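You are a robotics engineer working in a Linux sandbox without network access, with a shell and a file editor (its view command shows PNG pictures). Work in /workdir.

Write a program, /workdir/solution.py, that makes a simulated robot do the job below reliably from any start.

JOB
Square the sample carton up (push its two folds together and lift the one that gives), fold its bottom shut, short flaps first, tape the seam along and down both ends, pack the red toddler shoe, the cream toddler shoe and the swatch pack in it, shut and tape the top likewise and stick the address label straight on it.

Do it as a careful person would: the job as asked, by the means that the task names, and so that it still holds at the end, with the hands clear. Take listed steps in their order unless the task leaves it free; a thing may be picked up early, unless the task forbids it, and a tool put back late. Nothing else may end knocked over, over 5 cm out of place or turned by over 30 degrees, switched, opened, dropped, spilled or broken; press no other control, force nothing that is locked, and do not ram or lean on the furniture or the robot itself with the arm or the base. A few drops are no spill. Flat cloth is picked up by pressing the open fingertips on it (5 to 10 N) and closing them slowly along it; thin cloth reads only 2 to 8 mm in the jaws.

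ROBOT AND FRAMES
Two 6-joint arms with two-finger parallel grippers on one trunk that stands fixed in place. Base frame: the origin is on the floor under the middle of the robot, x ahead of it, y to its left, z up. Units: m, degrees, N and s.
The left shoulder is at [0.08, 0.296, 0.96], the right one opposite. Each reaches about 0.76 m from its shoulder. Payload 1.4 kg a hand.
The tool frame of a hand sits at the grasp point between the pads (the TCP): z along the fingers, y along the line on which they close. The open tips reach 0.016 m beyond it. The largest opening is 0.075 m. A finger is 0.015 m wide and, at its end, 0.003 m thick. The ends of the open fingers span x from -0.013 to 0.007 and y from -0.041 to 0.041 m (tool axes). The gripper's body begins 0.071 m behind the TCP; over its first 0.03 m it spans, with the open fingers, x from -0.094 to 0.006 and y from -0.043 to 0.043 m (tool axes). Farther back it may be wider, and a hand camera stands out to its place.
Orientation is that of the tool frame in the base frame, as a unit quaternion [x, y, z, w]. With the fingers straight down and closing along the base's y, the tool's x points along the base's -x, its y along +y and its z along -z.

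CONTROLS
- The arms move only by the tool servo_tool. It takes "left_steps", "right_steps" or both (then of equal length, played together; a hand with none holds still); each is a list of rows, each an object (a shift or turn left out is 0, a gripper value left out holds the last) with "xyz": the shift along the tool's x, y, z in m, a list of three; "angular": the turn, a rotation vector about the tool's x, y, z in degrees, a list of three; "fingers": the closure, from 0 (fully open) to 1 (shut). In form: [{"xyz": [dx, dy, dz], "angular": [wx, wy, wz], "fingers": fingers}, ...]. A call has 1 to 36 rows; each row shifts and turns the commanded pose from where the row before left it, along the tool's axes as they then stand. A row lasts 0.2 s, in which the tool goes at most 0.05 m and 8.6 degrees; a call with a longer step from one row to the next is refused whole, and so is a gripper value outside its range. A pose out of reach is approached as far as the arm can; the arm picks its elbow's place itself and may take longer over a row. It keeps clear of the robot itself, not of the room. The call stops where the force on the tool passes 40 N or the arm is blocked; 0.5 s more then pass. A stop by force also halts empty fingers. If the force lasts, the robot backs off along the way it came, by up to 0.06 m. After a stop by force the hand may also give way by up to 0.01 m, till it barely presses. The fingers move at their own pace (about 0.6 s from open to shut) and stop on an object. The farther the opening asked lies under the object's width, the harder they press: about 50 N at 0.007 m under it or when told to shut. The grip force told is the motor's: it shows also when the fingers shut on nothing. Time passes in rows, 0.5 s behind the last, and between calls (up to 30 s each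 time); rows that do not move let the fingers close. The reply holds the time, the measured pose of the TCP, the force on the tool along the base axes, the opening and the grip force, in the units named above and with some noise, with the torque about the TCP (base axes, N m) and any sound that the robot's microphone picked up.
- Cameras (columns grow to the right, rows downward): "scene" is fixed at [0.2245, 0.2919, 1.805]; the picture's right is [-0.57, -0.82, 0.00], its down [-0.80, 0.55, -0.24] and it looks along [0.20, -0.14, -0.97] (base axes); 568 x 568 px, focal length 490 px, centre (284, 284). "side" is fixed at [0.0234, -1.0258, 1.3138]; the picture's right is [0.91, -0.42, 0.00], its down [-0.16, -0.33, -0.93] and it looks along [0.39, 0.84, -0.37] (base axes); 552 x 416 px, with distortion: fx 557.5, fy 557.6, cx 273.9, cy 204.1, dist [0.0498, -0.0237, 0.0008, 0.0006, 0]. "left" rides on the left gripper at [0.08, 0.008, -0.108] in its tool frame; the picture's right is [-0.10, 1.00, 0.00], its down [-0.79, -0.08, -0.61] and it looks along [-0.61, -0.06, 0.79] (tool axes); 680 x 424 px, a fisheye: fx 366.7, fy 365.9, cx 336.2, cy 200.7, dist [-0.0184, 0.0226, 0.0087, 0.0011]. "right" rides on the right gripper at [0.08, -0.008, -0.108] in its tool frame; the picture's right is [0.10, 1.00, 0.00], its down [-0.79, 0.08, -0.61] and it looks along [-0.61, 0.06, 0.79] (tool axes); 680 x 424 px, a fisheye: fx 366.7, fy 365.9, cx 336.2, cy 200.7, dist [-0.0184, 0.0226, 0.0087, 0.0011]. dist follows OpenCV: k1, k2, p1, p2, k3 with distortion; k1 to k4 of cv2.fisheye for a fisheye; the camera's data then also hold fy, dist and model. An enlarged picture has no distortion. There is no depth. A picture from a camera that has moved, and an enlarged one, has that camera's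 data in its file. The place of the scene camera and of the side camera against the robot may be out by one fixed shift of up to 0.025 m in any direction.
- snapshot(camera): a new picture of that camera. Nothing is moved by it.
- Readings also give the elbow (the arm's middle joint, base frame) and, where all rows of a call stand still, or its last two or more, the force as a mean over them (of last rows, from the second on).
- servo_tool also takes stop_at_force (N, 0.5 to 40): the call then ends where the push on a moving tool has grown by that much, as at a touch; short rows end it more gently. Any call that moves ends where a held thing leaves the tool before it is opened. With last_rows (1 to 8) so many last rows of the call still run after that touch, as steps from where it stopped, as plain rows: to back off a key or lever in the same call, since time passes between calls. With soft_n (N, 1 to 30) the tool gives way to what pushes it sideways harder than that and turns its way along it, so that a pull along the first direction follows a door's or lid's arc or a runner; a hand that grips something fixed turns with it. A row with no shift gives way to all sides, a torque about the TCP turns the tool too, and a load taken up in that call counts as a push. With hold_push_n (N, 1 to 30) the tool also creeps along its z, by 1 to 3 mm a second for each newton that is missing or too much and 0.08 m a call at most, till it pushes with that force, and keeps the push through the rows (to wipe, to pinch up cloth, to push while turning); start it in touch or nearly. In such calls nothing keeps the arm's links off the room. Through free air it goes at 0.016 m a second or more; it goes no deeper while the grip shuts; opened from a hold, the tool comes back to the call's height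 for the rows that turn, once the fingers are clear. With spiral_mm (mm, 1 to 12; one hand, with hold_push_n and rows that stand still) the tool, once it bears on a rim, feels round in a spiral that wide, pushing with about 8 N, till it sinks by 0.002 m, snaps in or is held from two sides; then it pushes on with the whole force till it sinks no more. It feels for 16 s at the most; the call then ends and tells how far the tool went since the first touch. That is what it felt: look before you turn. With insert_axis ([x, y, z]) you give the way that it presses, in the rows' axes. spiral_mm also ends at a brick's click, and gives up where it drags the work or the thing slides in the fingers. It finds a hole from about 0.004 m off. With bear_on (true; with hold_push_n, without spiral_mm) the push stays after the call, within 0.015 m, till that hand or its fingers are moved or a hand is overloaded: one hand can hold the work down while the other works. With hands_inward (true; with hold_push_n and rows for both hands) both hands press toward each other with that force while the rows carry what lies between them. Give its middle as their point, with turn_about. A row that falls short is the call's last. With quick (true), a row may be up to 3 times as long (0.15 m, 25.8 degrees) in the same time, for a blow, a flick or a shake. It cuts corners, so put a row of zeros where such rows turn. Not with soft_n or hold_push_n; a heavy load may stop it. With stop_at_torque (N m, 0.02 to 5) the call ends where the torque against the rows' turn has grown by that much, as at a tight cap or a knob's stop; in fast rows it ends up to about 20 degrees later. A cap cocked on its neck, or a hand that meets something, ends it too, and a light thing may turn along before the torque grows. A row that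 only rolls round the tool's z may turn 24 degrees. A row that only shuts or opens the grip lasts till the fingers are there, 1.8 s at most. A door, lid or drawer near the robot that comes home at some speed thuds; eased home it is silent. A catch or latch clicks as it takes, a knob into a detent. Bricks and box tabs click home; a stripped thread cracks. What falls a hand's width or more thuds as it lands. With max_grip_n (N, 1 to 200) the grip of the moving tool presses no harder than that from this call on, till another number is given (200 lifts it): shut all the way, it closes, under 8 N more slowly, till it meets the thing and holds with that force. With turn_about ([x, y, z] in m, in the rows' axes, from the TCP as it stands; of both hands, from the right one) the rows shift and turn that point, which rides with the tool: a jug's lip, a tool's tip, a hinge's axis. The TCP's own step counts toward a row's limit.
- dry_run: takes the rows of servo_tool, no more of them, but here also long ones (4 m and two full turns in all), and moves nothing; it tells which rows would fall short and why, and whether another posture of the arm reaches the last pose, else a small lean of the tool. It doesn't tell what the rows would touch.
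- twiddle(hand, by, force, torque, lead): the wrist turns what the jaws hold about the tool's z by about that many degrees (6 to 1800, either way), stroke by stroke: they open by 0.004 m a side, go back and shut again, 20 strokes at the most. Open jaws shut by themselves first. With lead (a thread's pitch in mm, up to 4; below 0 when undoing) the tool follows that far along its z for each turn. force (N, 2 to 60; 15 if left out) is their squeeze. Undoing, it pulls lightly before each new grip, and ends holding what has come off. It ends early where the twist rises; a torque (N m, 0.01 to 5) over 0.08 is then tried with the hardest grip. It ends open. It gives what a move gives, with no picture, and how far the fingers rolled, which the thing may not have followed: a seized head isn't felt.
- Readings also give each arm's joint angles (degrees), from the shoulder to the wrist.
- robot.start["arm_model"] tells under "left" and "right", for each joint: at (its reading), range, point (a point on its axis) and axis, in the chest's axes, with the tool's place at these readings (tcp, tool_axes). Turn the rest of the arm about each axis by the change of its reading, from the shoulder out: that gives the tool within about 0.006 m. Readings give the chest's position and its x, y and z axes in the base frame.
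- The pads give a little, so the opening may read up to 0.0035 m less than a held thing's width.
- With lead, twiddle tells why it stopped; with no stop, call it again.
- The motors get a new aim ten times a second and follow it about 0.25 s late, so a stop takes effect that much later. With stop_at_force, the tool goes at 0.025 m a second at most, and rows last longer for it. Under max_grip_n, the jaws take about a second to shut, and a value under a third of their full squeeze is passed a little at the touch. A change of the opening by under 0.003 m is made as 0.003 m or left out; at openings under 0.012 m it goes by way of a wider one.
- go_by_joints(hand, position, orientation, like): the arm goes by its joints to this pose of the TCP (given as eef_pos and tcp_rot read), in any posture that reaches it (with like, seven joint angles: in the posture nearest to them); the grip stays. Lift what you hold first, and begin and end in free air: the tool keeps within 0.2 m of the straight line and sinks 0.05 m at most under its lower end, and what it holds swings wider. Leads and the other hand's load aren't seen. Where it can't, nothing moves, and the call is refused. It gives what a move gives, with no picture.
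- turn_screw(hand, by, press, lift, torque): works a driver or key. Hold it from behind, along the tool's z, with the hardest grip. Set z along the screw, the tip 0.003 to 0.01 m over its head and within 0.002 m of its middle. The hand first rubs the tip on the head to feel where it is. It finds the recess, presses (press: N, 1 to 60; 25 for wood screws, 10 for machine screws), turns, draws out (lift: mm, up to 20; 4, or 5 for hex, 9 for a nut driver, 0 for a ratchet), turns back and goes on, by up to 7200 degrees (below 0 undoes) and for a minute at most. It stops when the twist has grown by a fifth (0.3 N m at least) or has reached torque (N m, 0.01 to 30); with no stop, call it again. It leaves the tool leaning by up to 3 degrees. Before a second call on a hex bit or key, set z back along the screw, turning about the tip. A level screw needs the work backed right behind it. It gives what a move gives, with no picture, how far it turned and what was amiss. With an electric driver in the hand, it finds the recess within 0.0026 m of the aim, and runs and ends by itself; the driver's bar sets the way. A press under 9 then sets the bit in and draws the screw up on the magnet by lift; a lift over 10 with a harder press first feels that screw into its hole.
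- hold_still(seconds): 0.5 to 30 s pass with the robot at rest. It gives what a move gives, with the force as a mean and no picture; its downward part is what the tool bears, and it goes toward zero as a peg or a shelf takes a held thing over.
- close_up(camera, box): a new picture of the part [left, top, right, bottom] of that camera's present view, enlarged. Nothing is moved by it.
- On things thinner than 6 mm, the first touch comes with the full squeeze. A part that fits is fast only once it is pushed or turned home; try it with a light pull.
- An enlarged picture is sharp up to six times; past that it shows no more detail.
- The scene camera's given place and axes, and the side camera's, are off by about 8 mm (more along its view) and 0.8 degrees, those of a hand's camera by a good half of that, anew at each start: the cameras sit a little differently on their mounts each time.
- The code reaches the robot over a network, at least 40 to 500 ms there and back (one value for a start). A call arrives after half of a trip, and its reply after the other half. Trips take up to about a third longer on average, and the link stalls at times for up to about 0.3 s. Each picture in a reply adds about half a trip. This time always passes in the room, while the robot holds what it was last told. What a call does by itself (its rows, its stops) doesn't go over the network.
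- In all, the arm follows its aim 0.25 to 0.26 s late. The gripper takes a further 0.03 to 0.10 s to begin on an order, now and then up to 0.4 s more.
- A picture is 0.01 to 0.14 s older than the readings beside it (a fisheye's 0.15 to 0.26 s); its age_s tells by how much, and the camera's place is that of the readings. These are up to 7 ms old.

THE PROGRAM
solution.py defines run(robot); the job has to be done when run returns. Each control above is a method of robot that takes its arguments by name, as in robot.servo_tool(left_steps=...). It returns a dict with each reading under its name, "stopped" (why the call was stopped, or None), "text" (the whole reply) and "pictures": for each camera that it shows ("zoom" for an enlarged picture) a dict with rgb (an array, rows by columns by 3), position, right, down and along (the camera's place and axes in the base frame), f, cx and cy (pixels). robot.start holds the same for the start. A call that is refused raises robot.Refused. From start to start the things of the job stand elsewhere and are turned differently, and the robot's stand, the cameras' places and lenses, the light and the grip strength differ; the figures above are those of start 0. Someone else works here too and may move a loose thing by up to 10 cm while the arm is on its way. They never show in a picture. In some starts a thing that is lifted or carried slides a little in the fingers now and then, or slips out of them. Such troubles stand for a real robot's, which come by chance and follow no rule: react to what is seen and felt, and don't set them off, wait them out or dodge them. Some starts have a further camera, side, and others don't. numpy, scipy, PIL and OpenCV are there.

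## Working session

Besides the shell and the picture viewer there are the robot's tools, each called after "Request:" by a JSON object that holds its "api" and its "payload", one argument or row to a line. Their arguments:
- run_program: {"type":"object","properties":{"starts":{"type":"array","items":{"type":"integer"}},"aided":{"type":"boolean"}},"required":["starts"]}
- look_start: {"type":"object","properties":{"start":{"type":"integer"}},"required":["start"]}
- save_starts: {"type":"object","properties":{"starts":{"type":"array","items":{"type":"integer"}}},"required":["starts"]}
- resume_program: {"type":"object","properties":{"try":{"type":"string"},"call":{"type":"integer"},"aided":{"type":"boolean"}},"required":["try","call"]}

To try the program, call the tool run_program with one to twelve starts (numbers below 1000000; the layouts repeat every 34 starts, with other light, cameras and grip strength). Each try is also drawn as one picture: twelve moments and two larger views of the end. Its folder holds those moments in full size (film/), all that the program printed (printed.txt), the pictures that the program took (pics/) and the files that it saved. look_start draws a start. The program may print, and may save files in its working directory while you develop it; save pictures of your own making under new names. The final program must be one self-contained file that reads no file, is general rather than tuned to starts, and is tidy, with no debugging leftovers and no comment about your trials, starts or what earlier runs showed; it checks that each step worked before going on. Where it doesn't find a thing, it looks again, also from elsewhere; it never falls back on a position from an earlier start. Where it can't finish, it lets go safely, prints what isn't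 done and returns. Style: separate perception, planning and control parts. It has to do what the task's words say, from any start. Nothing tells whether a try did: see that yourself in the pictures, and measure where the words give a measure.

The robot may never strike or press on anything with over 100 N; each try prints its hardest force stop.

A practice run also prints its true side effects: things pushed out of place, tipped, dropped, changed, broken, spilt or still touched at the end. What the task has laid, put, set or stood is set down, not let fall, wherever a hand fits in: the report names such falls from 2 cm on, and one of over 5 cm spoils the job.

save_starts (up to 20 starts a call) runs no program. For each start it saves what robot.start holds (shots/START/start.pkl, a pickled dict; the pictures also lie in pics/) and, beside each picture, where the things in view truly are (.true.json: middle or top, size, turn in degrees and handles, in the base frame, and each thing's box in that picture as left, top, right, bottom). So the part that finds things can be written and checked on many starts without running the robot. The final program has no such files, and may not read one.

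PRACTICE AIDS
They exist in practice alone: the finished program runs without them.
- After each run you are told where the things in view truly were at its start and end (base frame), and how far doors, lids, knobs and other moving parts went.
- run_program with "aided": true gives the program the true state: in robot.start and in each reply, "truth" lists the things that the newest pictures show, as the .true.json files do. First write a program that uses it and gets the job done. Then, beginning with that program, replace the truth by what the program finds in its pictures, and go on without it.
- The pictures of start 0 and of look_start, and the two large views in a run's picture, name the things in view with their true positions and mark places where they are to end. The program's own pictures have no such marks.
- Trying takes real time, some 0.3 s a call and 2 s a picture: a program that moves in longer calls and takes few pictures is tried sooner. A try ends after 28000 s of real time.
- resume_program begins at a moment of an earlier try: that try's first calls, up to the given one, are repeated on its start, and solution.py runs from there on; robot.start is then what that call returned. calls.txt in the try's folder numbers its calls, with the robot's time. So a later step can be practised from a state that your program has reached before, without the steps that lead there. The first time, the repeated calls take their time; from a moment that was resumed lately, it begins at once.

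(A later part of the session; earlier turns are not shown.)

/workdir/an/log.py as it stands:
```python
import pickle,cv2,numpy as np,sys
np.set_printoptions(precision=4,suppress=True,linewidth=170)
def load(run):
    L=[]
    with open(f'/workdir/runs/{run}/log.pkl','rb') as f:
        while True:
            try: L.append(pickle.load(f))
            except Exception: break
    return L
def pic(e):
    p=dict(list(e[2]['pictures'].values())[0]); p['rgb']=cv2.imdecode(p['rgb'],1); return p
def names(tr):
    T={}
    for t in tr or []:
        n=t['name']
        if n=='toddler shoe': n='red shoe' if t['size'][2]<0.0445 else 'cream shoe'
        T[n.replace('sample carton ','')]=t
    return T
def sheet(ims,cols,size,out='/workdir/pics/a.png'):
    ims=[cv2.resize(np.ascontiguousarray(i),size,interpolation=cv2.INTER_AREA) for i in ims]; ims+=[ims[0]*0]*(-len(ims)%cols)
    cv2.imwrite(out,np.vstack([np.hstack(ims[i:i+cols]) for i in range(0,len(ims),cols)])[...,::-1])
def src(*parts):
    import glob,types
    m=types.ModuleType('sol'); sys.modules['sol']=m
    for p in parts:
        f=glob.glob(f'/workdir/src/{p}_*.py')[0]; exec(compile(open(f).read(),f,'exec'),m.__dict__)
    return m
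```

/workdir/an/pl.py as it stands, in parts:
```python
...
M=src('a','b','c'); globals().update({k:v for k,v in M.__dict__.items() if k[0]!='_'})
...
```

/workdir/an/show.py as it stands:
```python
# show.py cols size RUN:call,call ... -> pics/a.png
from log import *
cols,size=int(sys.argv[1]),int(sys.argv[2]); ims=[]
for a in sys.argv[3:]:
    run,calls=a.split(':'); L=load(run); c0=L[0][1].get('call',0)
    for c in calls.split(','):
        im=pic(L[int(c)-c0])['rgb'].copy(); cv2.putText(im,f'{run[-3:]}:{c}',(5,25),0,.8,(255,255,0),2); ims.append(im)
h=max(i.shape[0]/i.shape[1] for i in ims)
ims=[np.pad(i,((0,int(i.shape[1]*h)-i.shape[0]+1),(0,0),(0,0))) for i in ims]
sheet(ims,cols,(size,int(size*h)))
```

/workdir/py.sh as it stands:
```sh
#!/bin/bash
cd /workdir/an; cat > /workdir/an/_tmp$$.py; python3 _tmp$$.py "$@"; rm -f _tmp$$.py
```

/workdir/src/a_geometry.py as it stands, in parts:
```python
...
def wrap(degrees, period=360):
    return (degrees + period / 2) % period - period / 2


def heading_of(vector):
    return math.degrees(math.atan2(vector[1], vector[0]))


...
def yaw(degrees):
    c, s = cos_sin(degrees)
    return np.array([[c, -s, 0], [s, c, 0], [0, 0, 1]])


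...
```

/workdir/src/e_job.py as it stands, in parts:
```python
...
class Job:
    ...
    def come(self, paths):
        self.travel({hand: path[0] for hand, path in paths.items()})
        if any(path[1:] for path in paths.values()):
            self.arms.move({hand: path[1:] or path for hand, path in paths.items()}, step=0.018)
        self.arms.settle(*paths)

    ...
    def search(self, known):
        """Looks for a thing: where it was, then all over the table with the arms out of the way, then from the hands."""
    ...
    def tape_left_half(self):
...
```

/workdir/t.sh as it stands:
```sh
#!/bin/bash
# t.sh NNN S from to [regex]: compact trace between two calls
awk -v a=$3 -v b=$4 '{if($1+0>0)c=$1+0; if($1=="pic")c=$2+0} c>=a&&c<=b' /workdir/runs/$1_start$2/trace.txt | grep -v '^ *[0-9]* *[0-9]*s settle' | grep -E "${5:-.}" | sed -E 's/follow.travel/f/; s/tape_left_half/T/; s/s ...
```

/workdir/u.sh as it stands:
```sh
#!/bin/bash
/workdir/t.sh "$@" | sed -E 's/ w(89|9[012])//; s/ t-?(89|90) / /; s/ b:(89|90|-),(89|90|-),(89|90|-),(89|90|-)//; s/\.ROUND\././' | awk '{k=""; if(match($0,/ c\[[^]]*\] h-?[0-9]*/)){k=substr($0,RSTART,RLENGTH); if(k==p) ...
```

View /workdir/pics/a.png

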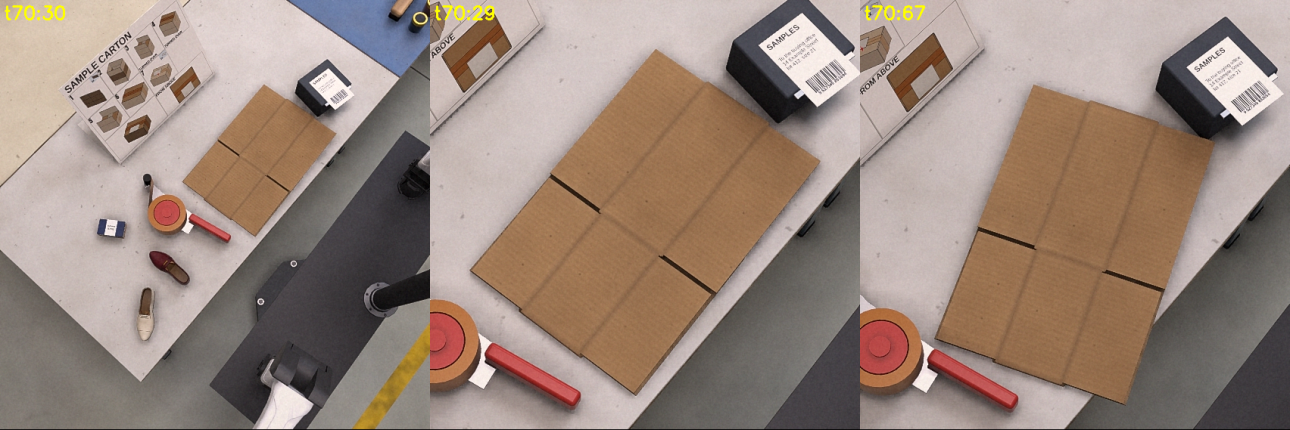

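```bash
cd /workdir && ./u.sh 051 70 588 682 | grep -v pic | cut -c1-118
```

```text
 SEE carton 0.2s [393 -98] -97.2 err [-5 -6] 0.0 shear 1 
=== 5 tape the bottom (call 588, real 1330s)
589 f.aside l[4 1 2] c[399 -92 876] h-97 b:89,97,53,53 
 SEE gun [506 134] 3.1 err [-6 -6] 0.1 
 PLAN strain 0.07
591 f.come l[1 4 -7] b:89,97,53,53 
592 come.take l[0 -1 -3] b:89,97,53,53 
595 take.GRASP l[-1 0 0] b:89,97,53,53 
596 grip left 0.000 -> 0.0218 ('red tape gun', True, 'in tool', '[-57 22 20]', 'at', '[512 139 769]', 3.0, 0)
598 take.LIFT l[-4 -2 -1] b:89,97,53,53 H[-53 21 22] 
599 f.come r[2 0 1] b:89,97,53,53 H[-53 21 22] 
600 come.T r[-2 0 -2] b:89,97,53,53 H[-53 21 22] 
601 T.HOLD r[-1 3 2]f15 c[397 -92 876] h-96 b:90,97,90,90 H[-53 21 22] 
602 f.come l[-4 2 -16] b:90,97,90,90 H[-44 15 21] 
603 come.T l[-1 -1 3] b:90,97,90,90 H[-51 15 23] 
606 roll.T.PRESS l[7 -1 4]f8 b:94,97,90,90 H[-47 19 24] rip
607 roll.T.SEAM l[8 -1 5]f8 b:94,97,90,90 H[-50 21 22] rip rip
608 roll.T.END l[9 1 5]f8 b:94,97,90,90 H[-50 21 22] rip rip
609 roll.T.ROUND l[-2 -5 -2] b:94,97,90,90 H[-48 17 22] 
610 roll.T.ROUND l[-2 -2 -9]f8 r[-1 0 2]f17 b:94,97,90,90 H[-46 14 22] rip
611 roll.T.ROUND l[0 -2 -5]f8 b:94,97,90,90 H[-46 16 22] rip
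612 roll.T.ROUND l[3 -2 -4]f8 b:94,97,90,90 H[-46 15 23] 
613 roll.T.ROUND l[4 -2 -3]f8 b:94,97,90,90 H[-46 15 23] rip
614 roll.T.ROUND l[8 -3 3]f8 b:94,97,90,90 H[-46 16 24] 
615 T.EASE l[5 -5 4] r[-1 3 2]f15 b:94,97,90,90 H[-48 15 24] 
616 T.CUT l[3 -8 0] b:94,97,90,90 H[-50 19 22] snap
617 T.GO l[1 -4 -3] b:94,97,90,90 H[-49 18 21] 
618 T.RELEASE r[-1 1 1] c[398 -92 876] h-96 b:94,97,90,90 H[-49 18 21] 
619 f.come l[8 2 8] b:94,97,90,90 H[-62 24 23] 
620 come.put_back.T.ROUND l[9 1 6] b:94,97,90,90 H[-64 24 22] 
623 put_back.T.ROUND l[4 -2 0] b:94,97,90,90 H[-64 22 22] 
624 grip left 0.055 -> 0.0547 ('red tape gun', True, 'in tool', '[-69 21 16]', 'at', '[513 141 769]', 4.0, 0)
625 put_back.T.ROUND l[5 -1 11] b:94,97,90,90 
 SEE carton 0.3s [391 -98] -97.0 err [-6 -6] -0.2 
628 f.come l[1 -1 0] r[0 0 1] b:94,97,90,90 
629 come.handle l[-1 1 -1] r[0 -2 3] b:94,97,90,90 
631 handle.SQUEEZE l[1 6 -2]f7 r[1 -5 -2]f7 c[398 -94 876] h-96 b:94,97,90,90 
632 handle.WORK l[-1 3 -4]f7 r[6 -3 -3]f7 c[394 -96 876] h-31 b:94,97,90,90 
633 handle.EASE l[2 0 4] r[0 -1 -3] c[395 -96 876] h-31 b:94,97,90,90 
634 handle.GO l[0 -1 0] r[0 -1 -7] b:94,97,90,90 
 SEE carton 0.3s [389 -103] -31.8 err [-6 -7] -0.3 
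636 f.come l[3 0 -2] r[-1 1 -1] b:94,97,90,90 
637 come.handle l[2 1 11] r[2 1 5] c[396 -96 876] h-31 b:94,97,90,90 
640 handle.SQUEEZE l[3 6 -2]f6 r[-2 -3 -3]f6 c[395 -99 877] h-31 b:94,97,90,90 
641 handle.WORK l[-3 6 -13]f6 r[3 -2 -4]f6 c[396 -98 881] h59 t-87 b:94,97,90,90 
642 handle.EASE l[-2 3 -5] r[0 1 -3] c[396 -99 876] h59 b:94,97,90,90 
643 handle.GO l[-1 3 -5] r[-3 2 -6] b:94,97,90,90 
 SEE carton 0.3s [391 -106] 59.4 err [-6 -7] 0.1 
645 f.come l[-1 -3 -7] r[0 -1 1] b:94,97,90,90 
646 come.handle l[1 1 5] r[2 -1 3] b:94,97,90,90 
649 handle.SQUEEZE l[0 9 -6]f6 r[-1 -3 0]f6 c[395 -102 876] h59 b:94,97,90,90 
650 handle.WORK l[-1 7 -9]f7 r[2 -5 -1]f7 c[395 -94 877] h82 b:94,97,90,90 
651 handle.EASE l[-3 3 -6] r[1 0 0] c[395 -94 876] h82 b:94,97,90,90 
652 handle.GO l[-3 3 -6] r[0 -1 2] b:94,97,90,90 
 SEE carton 0.2s [389 -101] 82.1 err [-6 -7] -0.4 
654 f.aside l[1 3 3] c[395 -93 876] h82 b:94,97,90,90 
 SEE gun [507 135] 3.4 err [-6 -6] -0.6 
 PLAN strain 0.07
656 f.come l[-1 2 -1] c[395 -94 876] h82 b:94,97,90,90 
657 come.take l[1 -3 1] b:94,97,90,90 
660 take.GRASP l[1 -1 1] b:94,97,90,90 
661 grip left 0.000 -> 0.0218 ('red tape gun', True, 'in tool', '[-60 25 20]', 'at', '[513 143 769]', 3.0, 0)
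663 take.LIFT l[-5 0 1] b:94,97,90,90 H[-55 23 21] 
664 f.come r[1 -1 2] b:94,97,90,90 H[-56 23 21] 
665 come.T r[-1 0 0] b:94,97,90,90 H[-56 23 21] 
666 T.HOLD r[5 5 2]f15 c[399 -94 876] h82 b:94,97,90,90 H[-56 24 22] 
667 f.come l[-6 5 -14] b:94,97,90,90 t:0,-,4,-2 H[-44 16 20] 
668 come.T l[2 -1 -1] b:94,97,90,90 t:0,-,-,-2 H[-45 15 20] 
669 roll.T.PRESS l[0 -1 6]f8 b:94,97,90,90 H[-42 19 21] rip
670 roll.T.SEAM l[4 0 7]f8 b:94,97,90,90 H[-45 20 20] rip rip
671 roll.T.END l[6 1 7]f8 b:94,97,90,90 t:0,-,4,-2 H[-44 20 20] rip rip
672 roll.T.ROUND l[-4 -1 -3] c[400 -94 876] h82 b:94,97,90,90 H[-44 16 19] 
673 roll.T.ROUND l[34 34 -23]f8 r[5 3 2]f17 b:94,97,90,90 H[-43 17 18] 
!! Trying again: the roller has left the carton.
674 draw_back.let_go.tape l[-3 2 -6] r[0 0 0] c[396 -94 876] h82 b:94,97,90,90 H[-46 18 19] 
675 f.come l[-1 -3 -1] b:94,97,90,90 H[-57 24 20] snap
676 come.put_back.let_go l[0 -1 0] b:94,97,90,90 H[-58 25 21] 
677 put_back.let_go.tape l[3 1 0] b:94,97,90,90 H[-60 26 20] 
678 grip left 0.055 -> 0.0547 ('red tape gun', True, 'in tool', '[-65 25 15]', 'at', '[510 143 769]', 5.0, 0)
679 put_back.let_go.tape l[3 -3 10] b:94,97,90,90 
680 f.aside l[0 2 -1] r[2 -3 0] b:94,-,-,- 
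 SEE carton 0.2s [390 -100] -97.8 
682 f.aside l[-2 -1 0] b:94,-,-,- 
```

```bash
cd /workdir && cat t.sh; grep -n -e '===' -e '!!' runs/051_start73/trace.txt | cut -c1-110; for s in 68 71 72 73 83; do echo "-- $s"; grep -E 'roll|CUT' runs/051_start$s/trace.txt | sed -E 's/^ *([0-9]+) +[0-9]+s [a-z_.]*([A-Z]+)[A-Za-z._]* +l(\[[^]]*\]).* H\[[^]]*\] */\1 \2\3 /; s/heard //g' | awk '/END/{printf "\n%s", $0; next} /ROUND|CUT/{sub(/^[0-9]+ (ROUND)?/,""); printf " %s",$0}'; echo; done
```

```text
#!/bin/bash
# t.sh NNN S from to [regex]: compact trace between two calls
awk -v a=$3 -v b=$4 '{if($1+0>0)c=$1+0; if($1=="pic")c=$2+0} c>=a&&c<=b' /workdir/runs/$1_start$2/trace.txt | grep -v '^ *[0-9]* *[0-9]*s settle' | grep -E "${5:-.}" | sed -E 's/follow.travel/f/; s/tape_left_half/T/; s/stand_aside/aside/; s/\.tries//; s/ +/ /g; s/^ ?([0-9]+) [0-9]+s/\1/; s/ [bt]:[-01,]*( |$)/ /g; s/ [bt]:[-01,]*( |$)/ /g; s/close_up scene|snapshot//' | cut -c1-170
1:=== 0 find the things (call 0, real 0s)
40:=== 1 square the carton up (call 31, real 62s)
60:=== 2 stand it bottom up (call 49, real 150s)
75:=== 3 fold the short bottom flaps (call 62, real 213s)
95:=== 4 fold the long bottom flaps (call 79, real 279s)
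106:=== 5 tape the bottom (call 88, real 319s)
154:!! Trying again: the tape does not run down the end.
268:=== 6 lay the carton down (call 237, real 916s)
280:=== 7 stand it on its bottom (call 246, real 942s)
292:=== 8 pack the swatch pack (call 255, real 969s)
311:!! Trying again: the swatch pack is held too near its end.
357:=== 9 turn the free end to the right (call 312, real 1126s)
386:=== 10 pack the red shoe (call 339, real 1209s)
423:=== 11 pack the cream shoe (call 371, real 1297s)
451:=== 12 fold the short top flaps (call 395, real 1359s)
460:=== 13 fold the long top flaps (call 402, real 1397s)
479:=== 14 tape the top (call 419, real 1488s)
557:!! Trying again: stopped in row 22 (left hand): the held thing left the tool; the commanded pose is now th
615:!! Trying again: the tape does not run down the end.
651:!! Trying again: stopped in row 25 (left hand): the held thing left the tool; the commanded pose is now th
714:!! FAILED 14 tape the top Trouble('the gun is nowhere to be seen')
-- 68

113 END[4 3 3] rip rip [0 -1 -2] rip [2 2 -4]  [2 2 -6] rip [3 2 -5]  [4 2 -6] rip [5 1 -5]  [7 2 1]  [8 4 3]  [7 3 1] rip [7 4 1]  [6 5 -8]  [5 5 -10]  [7 4 -7] rip [7 4 -8]  [0 -5 -2] snap
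185 END[6 2 4] rip rip [1 -2 2]  [4 2 -2] rip [6 3 -4] rip [7 2 -3]  [7 2 -3] rip [8 2 -2]  [2 -5 0] snap
444 END[4 2 4] rip rip [4 -2 4]  [8 3 5] rip [8 3 3] rip [7 3 2] rip [7 3 0] snap rip [6 3 -1] rip [1 -5 2] snap
508 END[3 0 4] rip rip [2 -1 -2]  [6 4 -4] rip [5 4 -4] rip [5 4 -6]  [4 4 -7] rip [5 4 -5] snap rip [0 -6 -3] snap
-- 71

124 END[6 2 3] rip rip [-3 -6 3] rip [-2 -2 -1] rip [-1 -2 -1] rip [1 -2 -1] rip [1 -2 -1]  [2 -2 -1]  [2 -5 0] snap
186 END[8 3 4] rip rip [-2 -4 2]  [-1 -1 -2] rip [0 0 -4] rip [1 0 -4]  [2 -1 -3] rip [2 -1 -3]  [1 -5 0] snap
478 END[7 2 4] rip rip [1 -6 5]  [2 -2 1] rip [3 -2 -1] rip [4 -2 -1] rip [5 -2 -1] snap rip [5 -2 -2] rip [2 -10 2] snap
544 END[6 2 4] rip rip [-1 -9 5]  [1 -4 2] rip [1 -4 0] rip [2 -4 2] rip [2 -4 1] snap rip [3 -5 0] rip [4 -12 6] snap
-- 72

109 END[9 5 3] rip rip [5 -3 7] rip [7 1 6] rip [7 1 3]  [8 1 2] rip [8 1 1]  [9 1 1]  [11 2 12]  [13 1 17]  [13 1 18]  [14 1 20] rip [13 1 7]  [11 2 1] rip [11 1 -1]  [12 1 -1]  [6 -9 5] snap
172 END[11 3 3] rip rip [2 -2 -4]  [5 1 -3] rip [6 2 -8] rip [7 1 -7]  [7 1 -5] rip [7 2 -6]  [4 -5 -4] snap
405 END[7 5 2] rip rip [2 -4 1]  [6 0 1] rip [6 0 0] rip [6 1 -1] rip [5 1 -1] snap rip [5 1 -4] rip [3 -7 4] snap
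468 END[10 7 3] rip rip [2 -2 3] rip [6 1 2]  [5 2 -2] rip [5 2 0] rip [5 2 -4] snap rip [5 2 -2] rip [4 -5 2] snap
-- 73

107 END[6 2 1] rip rip [-5 -6 -4]  [-5 -2 -5]  [-3 -3 -3]  [-3 -3 -5]  [-2 -3 -2]  [-1 -3 -4]  [2 -3 3]  [3 -3 6]  [4 -2 4]  [3 -2 5]  [0 -2 -4]  [-2 -1 -6]  [-1 -1 -6]  [1 -1 -5]  [1 -4 -1] snap
154 END[5 0 4] rip rip [-3 -2 -4]  [0 0 -3] rip [2 0 -3] rip [3 0 -2] rip [4 -1 -1]  [5 0 -1]  [0 -6 2] snap
219 END[5 0 3] rip rip [-5 -5 -4]  [-4 -2 -5] rip [-2 -1 -5] rip [-2 -2 -7]  [-1 -2 -6] rip [0 -2 -5]  [1 -4 -2] snap
446 END[4 -2 4] rip rip [3 -3 2]  [7 1 0] rip [6 1 0] rip [4 1 -3]  [5 1 -2] rip snap rip [5 2 -3] rip [1 -7 2] snap
514 END[6 -1 4] rip rip [1 -5 5] rip [5 -1 3]  [5 -1 1]  [5 -1 1]  [4 -1 -1]  [4 -1 -2]  [8 -1 11]  [12 -2 17] snap rip [11 -2 16]  [10 -2 18]  [8 0 5]  [6 1 -2]  [5 1 -2]  [4 1 -2]  [2 -7 6] snap
566 END[4 2 2] rip rip [-4 -4 0]  [-1 -1 -1] rip [-1 0 -3] rip [-1 0 -4]  [-1 -1 -4] rip snap rip [0 -1 -5] rip [2 -6 1] snap
-- 83

121 END[10 3 3] rip rip [1 -2 3]  [6 1 1] rip [8 0 0] rip [8 1 0] rip [9 0 -2]  [11 1 0]  [3 -6 3] snap
185 END[11 4 3] rip rip [1 -4 1]  [5 -1 0] rip [6 0 -1] rip [6 0 -1] rip [6 0 -1]  [6 0 -1]  [0 -8 1] snap
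```

```bash
cd /workdir && ./u.sh 051 73 92 160 | grep -v -e 'aside' | sed -E 's/ b:[-0-9,]*//' | awk 'NR<16||NR>27' | cut -c1-118; ./u.sh 051 73 490 600 'grip|!!|LIFT|PRESS|f.come|SEE gun|draw' | sed -E 's/ [bt]:[-0-9,]*//g' | cut -c1-118
```

```text
92 come.take l[2 -1 0] c[391 -96 876] h-104 
93 take.GRASP l[1 2 0] 
 94 grip left 0.000 -> 0.0218 ('red tape gun', True, 'in tool', '[-47 20 16]', 'at', '[505 147 769]', 10.0, 0)
96 take.LIFT l[-4 3 1] H[-45 20 18] 
97 f.come r[3 -1 -1] H[-44 19 17] 
98 come.T r[0 2 1] c[392 -96 876] h-104 H[-44 19 17] 
100 T.HOLD r[-1 2 0]f15 c[390 -96 876] h-104 H[-44 19 17] 
101 f.come l[-3 3 -12] H[-60 15 17] 
102 come.T l[-1 0 -3] H[-62 15 16] 
105 roll.T.PRESS l[3 -1 1]f8 c[389 -96 876] h-104 H[-58 20 16] 
106 roll.T.SEAM l[6 1 2]f8 H[-61 21 17] rip rip
107 roll.T.END l[6 2 1]f8 H[-62 20 17] rip rip
108 roll.T.ROUND l[-5 -6 -4] H[-59 16 16] 
109 roll.T.ROUND l[-5 -2 -5]f8 r[-1 0 0]f17 H[-56 15 17] 
110 roll.T.ROUND l[-3 -3 -3]f8 H[-56 16 16] 
123 T.CUT l[1 -4 -1] H[-60 18 19] snap
124 T.GO l[0 -3 0] H[-59 17 17] 
125 T.RELEASE r[2 0 0] H[-59 17 17] 
126 f.come l[4 2 1] H[-46 19 22] 
127 come.put_back.T.ROUND l[-1 2 -3] H[-47 19 22] 
129 put_back.T.ROUND l[-9 1 -6] H[-47 16 19] 
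130 grip left 0.055 -> 0.0547 ('red tape gun', True, 'in tool', '[-62 10 11]', 'at', '[516 145 769]', 9.0, 0)
131 put_back.T.ROUND l[5 -1 14] 
 pic 132 
 SEE carton 0.3s [399 -101] -104.3 err [10 -5] 0.2 
 pic 133 
!! Trying again: the tape does not run down the end.
134 draw_back.let_go.tape l[1 -1 7] r[1 0 -1] 
 pic 136 
 SEE carton 0.2s [400 -99] -104.2 
 pic 138 
 SEE gun [525 143] 9.6 err [9 -2] 0.6 
 PLAN strain 0.05
139 f.come l[2 0 2] 
140 come.take l[2 -1 1] 
141 take.GRASP l[0 2 -1] 
142 grip left 0.000 -> 0.0218 ('red tape gun', True, 'in tool', '[-46 20 16]', 'at', '[517 143 769]', 11.0, 0)
144 take.LIFT l[-2 1 3] H[-42 20 17] 
145 f.come r[-1 3 3] H[-43 20 17] 
146 come.T r[1 1 1] H[-43 19 17] 
147 T.HOLD r[4 6 0]f15 c[393 -97 876] h-104 t:0,0,-2,- H[-42 20 17] 
148 f.come l[-6 3 -13] t:-,0,-2,3 H[-58 16 12] 
149 come.T l[1 1 -3] H[-58 15 11] 
152 roll.T.PRESS l[2 -2 4]f8 H[-58 21 10] rip
153 roll.T.SEAM l[4 1 3]f8 c[393 -96 876] h-104 H[-59 20 10] rip rip
154 roll.T.END l[5 0 4]f8 H[-59 21 11] rip rip
155 roll.T.ROUND l[-3 -2 -4] H[-56 17 11] 
156 roll.T.ROUND l[0 0 -3]f8 r[4 4 1]f17 H[-55 16 12] rip
157 roll.T.ROUND l[2 0 -3]f8 H[-54 16 11] rip
158 roll.T.ROUND l[3 0 -2]f8 H[-54 16 11] rip
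159 roll.T.ROUND l[4 -1 -1]f8 H[-54 16 12] 
160 roll.T.ROUND l[5 0 -1]f8 H[-54 17 12] 
490 take.LIFT l[0 0 0] c[418 -131 792] h60 H[47 -11 131] 
!! Trying again: stopped in row 22 (left hand): the held thing left the tool; the commanded pose is now the measured o
491 draw_back.let_go.tape l[0 0 4] r[0 0 1] 
 SEE gun [514 87] 19.5 err [8 -2] 1.5 
500 grip left 0.000 -> 0.0218 ('red tape gun', True, 'in tool', '[-47 21 12]', 'at', '[507 87 769]', 20.0, 0)
502 take.LIFT l[0 0 7] c[419 -131 792] h60 H[-46 22 14] 
512 roll.T.PRESS l[-3 -4 2]f8 c[419 -132 792] h60 H[-61 21 12] rip
539 grip left 0.055 -> 0.0547 ('red tape gun', True, 'in tool', '[-56 18 7]', 'at', '[513 86 769]', 19.0, 0)
!! Trying again: the tape does not run down the end.
545 draw_back.let_go.tape l[0 3 1] r[-1 -1 1] 
 SEE gun [521 84] 19.9 err [8 -2] 0.9 
553 grip left 0.000 -> 0.0218 ('red tape gun', True, 'in tool', '[-48 19 14]', 'at', '[514 84 769]', 20.0, 0)
555 take.LIFT l[-1 -1 6] c[424 -134 792] h60 H[-45 19 15] 
564 roll.T.PRESS l[2 -2 1]f8 H[-61 19 10] rip
!! Trying again: stopped in row 25 (left hand): the held thing left the tool; the commanded pose is now the measured o
579 draw_back.let_go.tape l[1 -3 -5] r[2 1 1] c[425 -132 792] h62 
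 SEE gun NONE 
```

```bash
cd /workdir && grep -n 'pic' runs/051_start73/trace.txt | awk '$3>128&&$3<175 || $3>478&&$3<600 {printf "%s ",$3}'; grep -n 'def taped' -A22 src/b_perception.py; python3 an/show.py 4 330 051_start73:133,172,544,580
```

```text
132 133 136 138 172 174 482 484 493 495 541 543 544 547 549 581 583 585 586 587 588 590 591 592 593 597 234:def taped(look, carton, z):
235-    """For each twelfth of the carton's middle line, from left to right: whether its colour differs from the card's beside it."""
236-    def colour(along, offsets):
237-        points = [carton.spot(along + step, offset, z) for step in (-0.003, 0, 0.003) for offset in offsets]
238-        return np.median([look.at(look.red, points), look.at(look.yellow, points)], axis=1)
239-
240-    return [np.linalg.norm(colour(along, (-0.014, -0.008, 0.008, 0.014)) - colour(along, (-0.04, -0.034, 0.034, 0.04))) > 0.05
241-            for along in (np.arange(12) - 5.5) * LENGTH / 12]
242-
243-
244-def find_gun(look):
245-    parts = [patch for patch in look.patches(look.clean(look.reddish, 0.002), TABLE + 0.04, 0.001) if in_reach(patch[1])]
246-    hubs = [place for _, place, length, width in parts if 0.06 < width and length < 0.095]
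247-    for (part, place, length, width), hub in itertools.product(parts, hubs):
248-        ahead, aside, _ = (hub.centre - place.centre) @ place.axes
249-        if 0.09 < length < 0.15 and width < 0.04 and 0.09 < abs(ahead) < 0.15 and 0.005 < aside * np.sign(ahead) < 0.045:
250-            heading = wrap(place.heading + 180 * (ahead < 0))
251-            gun = Gun(place.centre - yaw(heading) @ Gun.HANDLE, heading)
252-            x, agreement = look.fit(part, lambda x: nudged(gun, x).handle(), 3, reach=0.006)
253-            if agreement > 0.6:
254-                return nudged(gun, x)
255-    return None
256-Traceback (most recent call last):
  File "/workdir/an/show.py", line 7, in <module>
    im=pic(L[int(c)-c0])['rgb'].copy(); cv2.putText(im,f'{run[-3:]}:{c}',(5,25),0,.8,(255,255,0),2); ims.append(im)
       ~~~^^^^^^^^^^^^^^
  File "/workdir/an/log.py", line 11, in pic
    p=dict(list(e[2]['pictures'].values())[0]); p['rgb']=cv2.imdecode(p['rgb'],1); return p
           ~~~~~~~~~~~~~~~~~~~~~~~~~~~~~~~^^^
IndexError: list index out of range
```

```bash
cd /workdir && python3 an/show.py 4 400 051_start73:133,174,544,581
```

```text
(no output)
```

View /workdir/pics/a.png

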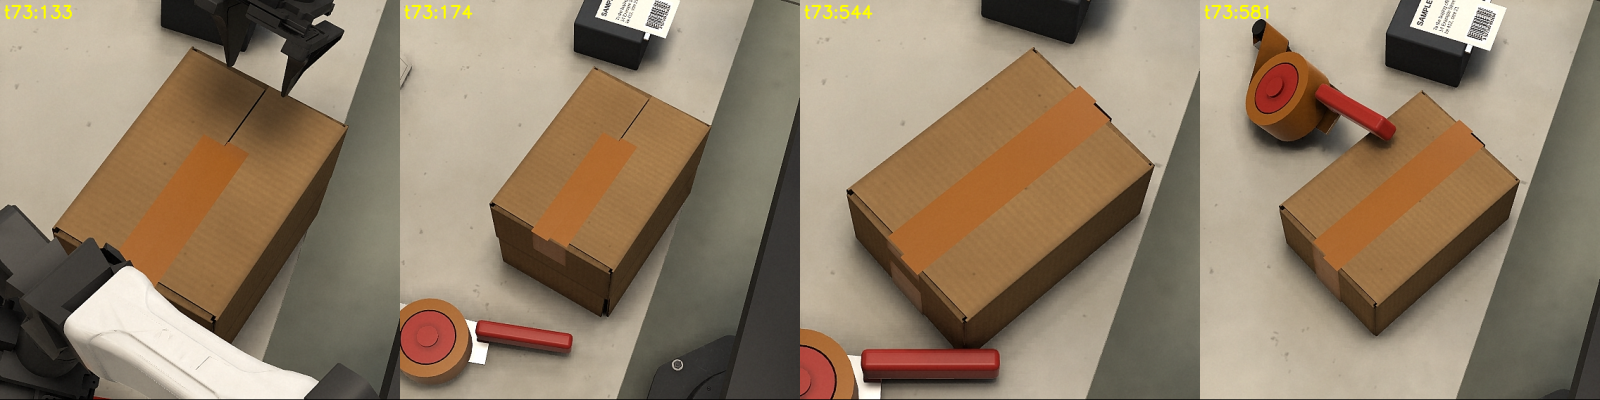

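```bash
cd /workdir && ls runs/051_start73 | grep -v ck; ./py.sh <<'E'
from log import *
L=load('051_start73')
for i in list(range(487,493))+list(range(573,581)):
    n,kw,r=L[i]; T=names(r.get('truth')); g=T.get('red tape gun')
    print(i,n,len(kw.get('left_steps',[])),r.get('time'),r.get('left_eef_pos'),r.get('left_grip_width'),r.get('left_gripper_force'),g and (g['centre'],g['yaw'],g['tilt']),[t for t in r['text'].splitlines() if 'heard' in t])
for s in (68,70,71,72,83):
    L=load('051_start%d'%s); print(s,sorted({round(r.get('left_gripper_force',0)) for n,kw,r in L if 0.02<r.get('left_grip_width',0)<0.023}))
E
```

```text
calls.txt
film
film.png
log.pkl
pics
printed.txt
see.pkl
solution.py
trace.txt
487 servo_tool 7 1403.2 [0.4646, 0.1102, 0.7674] 0.0552 0.0 ([0.517, 0.138, 0.769], 10.0, 0) []
488 servo_tool 1 1404.4 [0.4649, 0.1102, 0.7674] 0.0218 58.0 ([0.517, 0.135, 0.769], 11.0, 0) []
489 hold_still 0 1405.7 [0.4649, 0.1102, 0.7674] 0.0218 58.5 ([0.517, 0.135, 0.769], 11.0, 0) []
490 servo_tool 22 1411.5 [0.4841, 0.1042, 0.9054] 0.0 39.3 ([0.506, 0.089, 0.769], 18.0, 0) []
491 servo_tool 9 1414.1 [0.4721, 0.1031, 0.9633] 0.0 39.8 None []
492 servo_tool 32 1421.4 [0.174, 0.5117, 1.0296] 0.0 40.8 None []
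573 servo_tool 4 1633.5 [0.5891, 0.1367, 0.8673] 0.0218 58.2 ([0.552, 0.086, 0.87], -120.0, 90) []
574 servo_tool 12 1636.7 [0.6522, 0.2511, 0.8744] 0.0218 58.3 ([0.614, 0.199, 0.882], -120.0, 89) ['heard: snap']
575 servo_tool 6 1638.8 [0.6511, 0.2402, 0.9263] 0.0218 57.1 ([0.614, 0.192, 0.936], -120.0, 88) []
576 servo_tool 0 1642.0 [0.6514, 0.2405, 0.9252] 0.0218 58.0 ([0.614, 0.192, 0.935], -120.0, 88) []
577 servo_tool 36 1650.2 [0.5828, 0.1504, 1.4113] 0.0218 57.6 ([0.574, 0.162, 1.473], -131.0, 93) []
578 servo_tool 36 1656.2 [0.5885, 0.0418, 1.166] 0.0 44.1 None ['heard: thud']
579 servo_tool 20 1661.1 [0.5616, 0.0504, 1.2154] 0.0 44.9 None []
580 servo_tool 32 1668.3 [0.1737, 0.5116, 1.0288] 0.0 44.5 None []
68 [0, 49, 50, 51]
70 [57, 58, 59]
71 [0, 56, 57, 58]
72 [0, 56, 57, 58]
83 [53, 54, 55]
```

```bash
cd /workdir && ./py.sh <<'E'
from pl import *
import re
H={}; exec(open('../dev/h.py').read().split('def _true_carton')[1].split('def _mm')[0].join(['def _true_carton','']),M.__dict__,H)
for s in (68,70,71,72,73,83):
    L=load('051_start%d'%s); tr=[l for l in open('../runs/051_start%d/trace.txt'%s) if 'roll.' in l and 'ROUND' in l or 'END' in l]
    T={};C=[];c=None
    for e in L:
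        t=names(e[2].get('truth')); T.update(t); c=H['_true_carton'](T,set(t)) or c; C.append(c)
    out=[]
    for l in tr+['999 END']:
        i=int(l.split()[0])
        if 'END' in l:
            if out: print(s,i0,' '.join(out))
            out=[]; i0=i; continue
        g=names(L[i][2].get('truth')).get('red tape gun'); c=C[i]
        h=wrap(heading_of(c[2][:,0])+90,180)-90; ac=yaw(h)[:,1]
        out.append('%d%s%s'%((g['centre']-c[1])@ac*1000,'/y%d,t%d'%(wrap(g['yaw']-h,180),g['tilt']) if len(out) in(1,4) else '','R'*l.count('rip')) if g else '?')
print(g)
E
```

```text
68 113 1R 0/y0,t90 0R 0 0/y0,t90R 0 1 1 2R 2 2 1 0R 0
68 185 2 1/y0,t89R 0R 0 1/y0,t90R 1
68 444 3 3/y0,t89R 5R 6R 5/y0,t90R 5R
68 508 3 2/y1,t90R 5R 4 4/y1,t90R 4R
70 608 13 8/y0,t91R 5R 3 5/y0,t90R 5
70 671 2 -17/y-7,t91
70 697 0 -20/y-7,t92
70 726 2 -26/y-7,t92R
71 124 11R 10/y-1,t89R 7R 6R 6/y-1,t89 7
71 186 3 0/y0,t89R -1R -2 -2/y0,t90R -1
71 478 10 9/y0,t89R 8R 7R 7/y0,t89R 8R
71 544 8 7/y0,t89R 6R 5R 6/y0,t89R 5R
72 109 7R 8/y0,t88R 8 7R 7/y0,t89 6 7 7 10 10R 11 12R 10 8
72 172 7 5/y0,t89R 4R 3 4/y0,t90R 4
72 405 1 1/y0,t89R 2R 2R 2/y0,t89R 1R
72 468 6R 4/y0,t89 5R 5R 4/y0,t89R 5R
73 107 13 11/y5,t92 6 8 7/y5,t91 7 6 9 9 10 12 11 8 7
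73 154 3 1/y0,t90R -1R 0R 0/y0,t89 0
73 219 5 2/y1,t90R 0R 0 0/y1,t90R 0
73 446 5 5/y0,t89R 7R 7 6/y0,t90RR 6R
73 514 7R 7/y4,t90 7 7 7/y4,t91 7 5 5R 10 11 12 12 9 8
73 566 6 4/y0,t90R 3R 4 3/y0,t90RR 2R
83 121 13 9/y0,t89R 9R 11R 11/y0,t89 11
83 185 10 5/y0,t90R 7R 8R 8/y0,t90 8
{'name': 'red tape gun', 'centre': [0.471, 0.129, 0.95], 'size': [0.307, 0.125, 0.058], 'yaw': -114.0, 'tilt': 90, 'foot_top_z': [0.843, 1.057], 'handles': [[0.509, 0.216, 0.962]]}
```

```bash
cd /workdir && cat > an/legs.py <<'E'
from pl import *
import re,glob
H={}; exec(open('../dev/h.py').read().split('def _true_carton')[1].split('def _mm')[0].join(['def _true_carton','']),M.__dict__,H)
for d in sorted(glob.glob('../runs/%s_start*'%sys.argv[1])):
    L=load(d[8:]); c0=L[0][1]['call']; tr=[l for l in open(d+'/trace.txt') if 'H[' in l and re.search('roll\.|CUT|come.tape_left_half.* l\[',l)]
    T={};C=[];c=None
    for e in L:
        t=names(e[2].get('truth')); T.update(t); c=H['_true_carton'](T,set(t)) or c; C.append(c)
    out=[]
    for l in tr+['999 come']:
        i=int(l.split()[0])
        if 'come' in l:
            if out: print(d[17:],i0,' '.join(out[:7]+[''.join(o[o.index('R'):] if 'R' in o else '.' for o in out[7:-1])]+out[-1:]))
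            out=[]; i0=i
            if i==999: break
        g=names(L[i-c0][2].get('truth')).get('red tape gun'); c=C[i-c0]
        h=wrap(heading_of(c[2][:,0])+90,180)-90; ac=yaw(h)[:,1]
        out.append('%d/%d,%d%s'%((g['centre']-c[1])@ac*1000,round(wrap(g['yaw']-h,180)),g['tilt']-90,'R'*l.count('rip')) if g else '?')
E
cd an; echo "over press seam end round lean leg1 ... cut (lateral/yaw,tilt)"; python3 legs.py 051
```

```text
over press seam end round lean leg1 ... cut (lateral/yaw,tilt)
68 108 -1/0,0  -1/0,0
68 109 0/0,0  0/0,0
68 110 -2/-1,0 0/0,1R -2/-1,0RR 0/-1,0RR 1/0,0R 0/0,0 0/0,0R .R...R...R. -4/1,1
68 180 -2/1,0  -2/1,0
68 181 -1/1,1  -1/1,1
68 182 -1/0,1 -2/0,1R -2/-1,0RR 0/-1,-1RR 2/1,-1 1/1,-1R 0/1,0R .R. -4/1,0
68 439 0/1,1  0/1,1
68 440 2/1,2  2/1,2
68 441 2/1,1 1/1,0R -1/-1,0R 5/-1,0RR 3/0,-1 3/0,-1R 5/0,-1R RRR 0/1,0
68 503 3/1,1  3/1,1
68 504 3/1,1  3/1,1
68 505 4/1,1 1/2,0R 0/0,0R 3/0,0RR 3/0,0 2/1,0R 5/0,0R .RR -1/1,1
70 603 3/0,0  3/0,0
70 604 6/1,1  6/1,1
70 605 4/0,0 0/0,1R 2/-1,0RR 6/-1,-1RR 13/1,0 8/1,1R 5/1,0R .R. 1/0,1
70 668 -5/1,0 -2/2,1R -5/1,0RR -4/0,0RR 2/2,1 -17/-7,1  -17/-7,1
70 694 -8/1,1 -6/1,1R -7/0,0RR -7/0,0RR 0/2,2 -20/-7,2  -20/-7,2
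70 723 -9/0,1 -8/1,1R -9/0,0RR -7/-1,-1RR 2/2,1 -26/-7,2R  -26/-7,2R
71 119 0/-2,0  0/-2,0
71 120 1/-2,0  1/-2,0
71 121 1/-2,0 2/-1,0R 0/-3,0RR 4/-3,-1RR 11/-1,-1R 10/-1,-1R 7/0,0R R.. 8/-2,0
71 181 -5/0,0  -5/0,0
71 182 -4/0,1  -4/0,1
71 183 -3/0,0 -5/0,0R -6/-1,0RR -2/-2,-1RR 3/0,-1 0/1,-1R -1/1,0R .R. -1/0,0
71 473 3/-1,1  3/-1,1
71 474 3/0,1  3/0,1
71 475 3/-1,0 1/-1,0R 2/-2,0RR 5/-2,-1RR 10/-1,-2 9/-1,-1R 8/-1,-1R RRR 5/-1,-1
71 539 1/-1,0  1/-1,0
71 540 2/-1,0  2/-1,0
71 541 0/-2,-1 -2/-1,0R 1/-2,-1RR 4/-1,-1RR 8/0,-2 7/0,-1R 6/0,-1R RRR 2/-1,-1
72 104 3/0,1  3/0,1
72 105 3/0,1  3/0,1
72 106 4/-1,0 1/-1,0R 3/-2,0RR 6/-2,-1RR 7/-1,-2R 8/-1,-2R 8/-1,-1 R.....R.R.. 0/0,-1
72 168 3/0,0  3/0,0
72 169 2/0,0 0/0,-1R 2/-2,-1RR 3/-2,-1RR 7/-1,-1 5/-1,-1R 4/-1,0R .R. 0/-1,0
72 400 0/0,1  0/0,1
72 401 0/0,1  0/0,1
72 402 0/0,0 -2/0,0R -3/-2,-1RR 0/-2,-1RR 1/-1,-1 1/0,-1R 2/0,-1R RRR -2/0,-1
72 463 2/0,1  2/0,1
72 464 2/0,1  2/0,1
72 465 2/0,1 0/0,0R 2/-2,-1RR 4/-2,-2RR 6/0,-2R 4/0,-1 5/-1,-1R RRR 0/0,-1
73 102 7/4,2  7/4,2
73 103 7/5,1  7/5,1
73 104 8/4,1 6/4,2 7/3,1RR 8/3,1RR 13/6,2 11/6,2 6/6,2 ........... 7/5,1
73 149 -3/0,1  -3/0,1
73 150 -2/0,1  -2/0,1
73 151 -2/-1,0 -3/-1,0R -2/-2,0RR -1/-2,0RR 3/0,0 1/0,0R -1/0,0R R.. -1/0,0
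73 216 0/0,0 0/1,1R -2/-1,0RR 0/-1,0RR 5/2,0 2/2,0R 0/2,1R .R. 0/0,1
73 441 1/-1,1  1/-1,1
73 442 2/0,0  2/0,0
73 443 2/-1,0 0/-1,0R 1/-2,-1R 5/-2,0RR 5/-1,-1 5/-1,-1R 7/-1,-1R .RRR 1/0,-1
73 509 4/5,3  4/5,3
73 510 4/4,2  4/4,2
73 511 4/4,2 2/5,2R 2/3,1RR 6/3,1RR 7/4,0R 7/4,0 7/4,0 ....R...... 2/5,0
73 561 1/0,1  1/0,1
73 562 2/0,1  2/0,1
73 563 2/0,0 0/0,0R 3/-2,-1RR 6/-2,-1RR 6/0,-1 4/1,0R 3/1,0R .RRR 1/-1,-1
83 116 6/-1,0  6/-1,0
83 117 5/-1,0  5/-1,0
83 118 6/-1,0 5/-1,0R 4/-3,0R 9/-3,-1RR 13/-1,-1 9/-1,-1R 9/-1,-1R R.. 5/-1,-1
83 180 2/0,0  2/0,0
83 181 2/-1,0  2/-1,0
83 182 3/0,0 3/-1,0R 0/-3,0RR 7/-4,-1RR 10/-1,0 5/-1,0R 7/-1,-1R R.. 2/0,0/workdir/an/legs.py:5: SyntaxWarning: invalid escape sequence '\.'
  L=load(d[8:]); c0=L[0][1]['call']; tr=[l for l in open(d+'/trace.txt') if 'H[' in l and re.search('roll\.|CUT|come.tape_left_half.* l\[',l)]
```

```bash
cd /workdir && for d in runs/04[6-9]* runs/050*; do grep -H -B1 -A4 "grip left 0.000 -> 0.021" $d/trace.txt | grep "pic.*left" | awk '{printf "%s:%s ",$1,$3}' | sed 's/runs\///g; s/\/trace.txt-//g'; done; echo; sed -n 1,175p src/b_perception.py
```

```text
050_start41:467 050_start41:471 050_start41:536 050_start41:540 

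# ======================================================================================================
# PERCEPTION
# ======================================================================================================

BOX_EDGES = [(a, a + bit) for a in range(8) for bit in (1, 2, 4) if not a & bit]


class View:
    """A picture with its camera."""

    def __init__(self, picture):
        self.rgb = np.asarray(picture['rgb'], np.uint8)
        self.origin = np.array(picture['position'], float)
        self.axes = np.column_stack([picture['right'], picture['down'], picture['along']])
        self.focus = np.array([picture['f'], picture.get('fy', picture['f'])], float)
        self.middle = np.array([picture['cx'], picture['cy']], float) - 0.5
        self.fisheye = picture['dist'] if picture.get('model') == 'fisheye' else None

    def placed(self, origin, axes):
        view = copy.copy(self)
        view.origin, view.axes = origin, axes
        return view

    def project(self, points):
        local = (np.asarray(points) - self.origin) @ self.axes
        if self.fisheye is None:
            return self.middle + self.focus * local[..., :2] / local[..., 2:]
        radius = np.linalg.norm(local[..., :2], axis=-1, keepdims=True) + 1e-9
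        angle = np.arctan2(radius, local[..., 2:]).clip(0, 1.4)
        angle = angle * np.polyval([*self.fisheye[::-1], 1], angle ** 2)
        return self.middle + self.focus * local[..., :2] * angle / radius

    def on_level(self, pixels, z):
        """Where the rays through pixels of an undistorted picture meet the level z."""
        flat = (np.asarray(pixels, float) - self.middle) / self.focus
        rays = np.concatenate([flat, np.ones_like(flat[..., :1])], -1) @ self.axes.T
        return self.origin + rays * (z - self.origin[2]) / rays[..., 2:]

    def pixel_size(self, point):
        return np.linalg.norm(point - self.origin, axis=-1) / self.focus[0]

    def shows(self, pixels):
        return ((pixels > 3) & (pixels < np.array(self.rgb.shape[1::-1]) - 4)).all(-1)

    def silhouette(self, boxes):
        image = np.zeros(self.rgb.shape[:2], np.uint8)
        for box in boxes:
            points = self.project(box.corners() if self.fisheye is None else edge_points([box]))
            cv2.fillConvexPoly(image, cv2.convexHull(np.round(points * 16).astype(np.int32)), 1, shift=4)
        return image > 0


def edge_points(boxes, count=10):
    """Points along the boxes' edges, leaving out the very short ones."""
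    ends = np.array([box.corners() for box in boxes])[:, BOX_EDGES].reshape(-1, 2, 3)
    ends = ends[np.linalg.norm(ends[:, 0] - ends[:, 1], axis=1) > 0.012]
    share = ((np.arange(count) + 0.5) / count)[:, None]
    return (ends[:, :1] * (1 - share) + ends[:, 1:] * share).reshape(-1, 3)


def disc(radius):
    return cv2.getStructuringElement(cv2.MORPH_ELLIPSE, (2 * max(1, round(radius)) + 1,) * 2)


def morph(mask, operation, radius):
    return cv2.morphologyEx(mask.astype(np.uint8), operation, disc(radius)) > 0


def blobs(mask):
    """The connected parts of a mask with their holes filled, largest first."""
    contours = cv2.findContours(mask.astype(np.uint8), cv2.RETR_EXTERNAL, cv2.CHAIN_APPROX_NONE)[0]
    for contour in sorted(contours, key=cv2.contourArea, reverse=True):
        yield cv2.drawContours(np.zeros(mask.shape, np.uint8), [contour], 0, 1, -1) > 0


def signed_distance(mask):
    inside, outside = (cv2.distanceTransform(part.astype(np.uint8), cv2.DIST_L2, 5) for part in (mask, ~mask))
    return np.where(mask, 0.5 - inside, outside - 0.5).clip(-1000, 1000).astype(float)


def sample(image, pixels):
    return map_coordinates(image, np.moveaxis(pixels[..., ::-1], -1, 0), order=1, mode='nearest')


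def outline_of(view, boxes):
    """Which of the boxes' edge points lie on their outline in the view."""
    pixels = view.project(edge_points(boxes))
    silhouette = morph(view.silhouette(boxes), cv2.MORPH_CLOSE, 0.005 / view.pixel_size(boxes[0].centre))
    return view.shows(pixels) & (sample(signed_distance(silhouette), pixels) > -1.3)


def table_white(view):
    """The table's colour in a view."""
    spots = np.stack(np.meshgrid(np.arange(0.3, 0.68, 0.01), np.arange(-0.5, 0.55, 0.01), [TABLE]), -1).reshape(-1, 3)
    pixels = view.project(spots)
    columns, rows = pixels[view.shows(pixels)].astype(int).T
    colours = view.rgb[rows, columns].astype(float)
    if len(colours) < 50:
        raise Trouble('the table is not in view')
    blue = colours[:, 2]
    low, high = np.percentile(blue[blue >= 0.68 * np.percentile(blue, 98)], (45, 80))
    return np.median(colours[(blue >= low) & (blue <= high)], axis=0)


class Look:
    """A view with its colours against the table's (how red, yellow and bright) and the part that the arms hide."""

    def __init__(self, view, white, balls=()):
        self.view = view
        level = (cv2.GaussianBlur(view.rgb.astype(np.float32), (0, 0), 0.7) + 2) / (white + 2)
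        self.red = np.log(level[..., 0] / level[..., 1])
        self.yellow = np.log(level[..., 1] / level[..., 2])
        self.bright = level[..., 1]
        warm = self.red + self.yellow
        self.brown = (warm > 0.27) & (self.red > 0.3 * self.yellow) & (self.red < 1.5 * self.yellow) & (self.bright > 0.045)
        self.card = self.brown & (warm < 0.85) & (self.bright > 0.2)
        self.reddish = (self.red > 0.35) & (self.yellow < 0.35 * self.red)
        self.blue = (self.yellow < -0.2) & (self.red < 0.05)
        self.dark = (self.bright < 0.45) & (np.abs(self.red) + np.abs(self.yellow) < 0.3) | (self.bright < 0.1)
        hidden = np.zeros(self.red.shape, np.uint8)
        for ball in balls:
            centre = np.clip(view.project(ball[:3]), -1e5, 1e5).astype(int)
            cv2.circle(hidden, tuple(centre.tolist()), int((ball[3] + 0.012) / view.pixel_size(ball[:3])), 1, -1)
        self.hidden = hidden > 0

    def patches(self, mask, z, least=0.0):
        """Each connected part of a mask, with the rectangle that it covers on the level z: (part, place, length, width)."""
        for part in blobs(mask):
            contour = max(cv2.findContours(part.astype(np.uint8), cv2.RETR_EXTERNAL, cv2.CHAIN_APPROX_NONE)[0], key=len)
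            points = self.view.on_level(contour[:, 0], z)[:, :2].astype(np.float32)
            if cv2.contourArea(points) < least:
                return
            centre, size, angle = cv2.minAreaRect(points * 1000)
            place = Placed(np.array([centre[0] / 1000, centre[1] / 1000, z]), angle + 90 * (size[1] > size[0]))
            yield part, place, max(size) / 1000, min(size) / 1000

    def clean(self, mask, specks=0.0, gaps=0.0):
        """A mask without specks and gaps up to these radii."""
        size = (self.view.origin[2] - TABLE - 0.05) / self.view.focus[0]
        if specks:
            mask = morph(mask, cv2.MORPH_OPEN, specks / size)
        return morph(mask, cv2.MORPH_CLOSE, gaps / size) if gaps else mask

    def at(self, image, points):
        return sample(image.astype(float), self.view.project(np.array(points)))

    def fit(self, mask, model, count, reach=0.012):
        """Fits the outline of model(x), a list of boxes, to a mask; gives x and the share of the outline that agrees."""
        distance, x = signed_distance(mask), np.zeros(count + 1)
        size = self.view.pixel_size(model(x)[0].centre)
        for scale in (reach, reach / 3, 0.0015):
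            outline = outline_of(self.view, model(x))
            seen = outline & (self.at(self.hidden, edge_points(model(x))) < 0.5)
            if seen.sum() <= 0.45 * outline.sum():
                return x, 0.0

            def misfit(x):
                """The last of x is how many mm the mask spills over the outline."""
                return (self.at(distance, edge_points(model(x))[seen]) * size + x[-1] / 1000) / scale

            x = least_squares(lambda x: np.r_[misfit(x), 0.02 * x, x[-1] * 0.001 / scale], x, loss='cauchy', max_nfev=15, ftol=1e-3).x
        agrees = np.abs(misfit(x)) < 2.2
        slopes = np.array([misfit(x + step) - misfit(x - step) for step in np.eye(count + 1)[:2] * 2])[:, agrees] * 1.5 / 4
        return x, float(agrees.mean()) * (np.linalg.eigvalsh(slopes @ slopes.T)[0] > 3 and abs(x[-1]) < 7)


def nudged(thing, x):
    """A thing shifted by x[0] and x[1] mm and turned by x[2] degrees."""
    return thing.moved(x[0] / 1000, x[1] / 1000, x[2])


def in_reach(place):
    return 0.15 < place.centre[0] < 0.78 and abs(place.centre[1]) < 0.68
```

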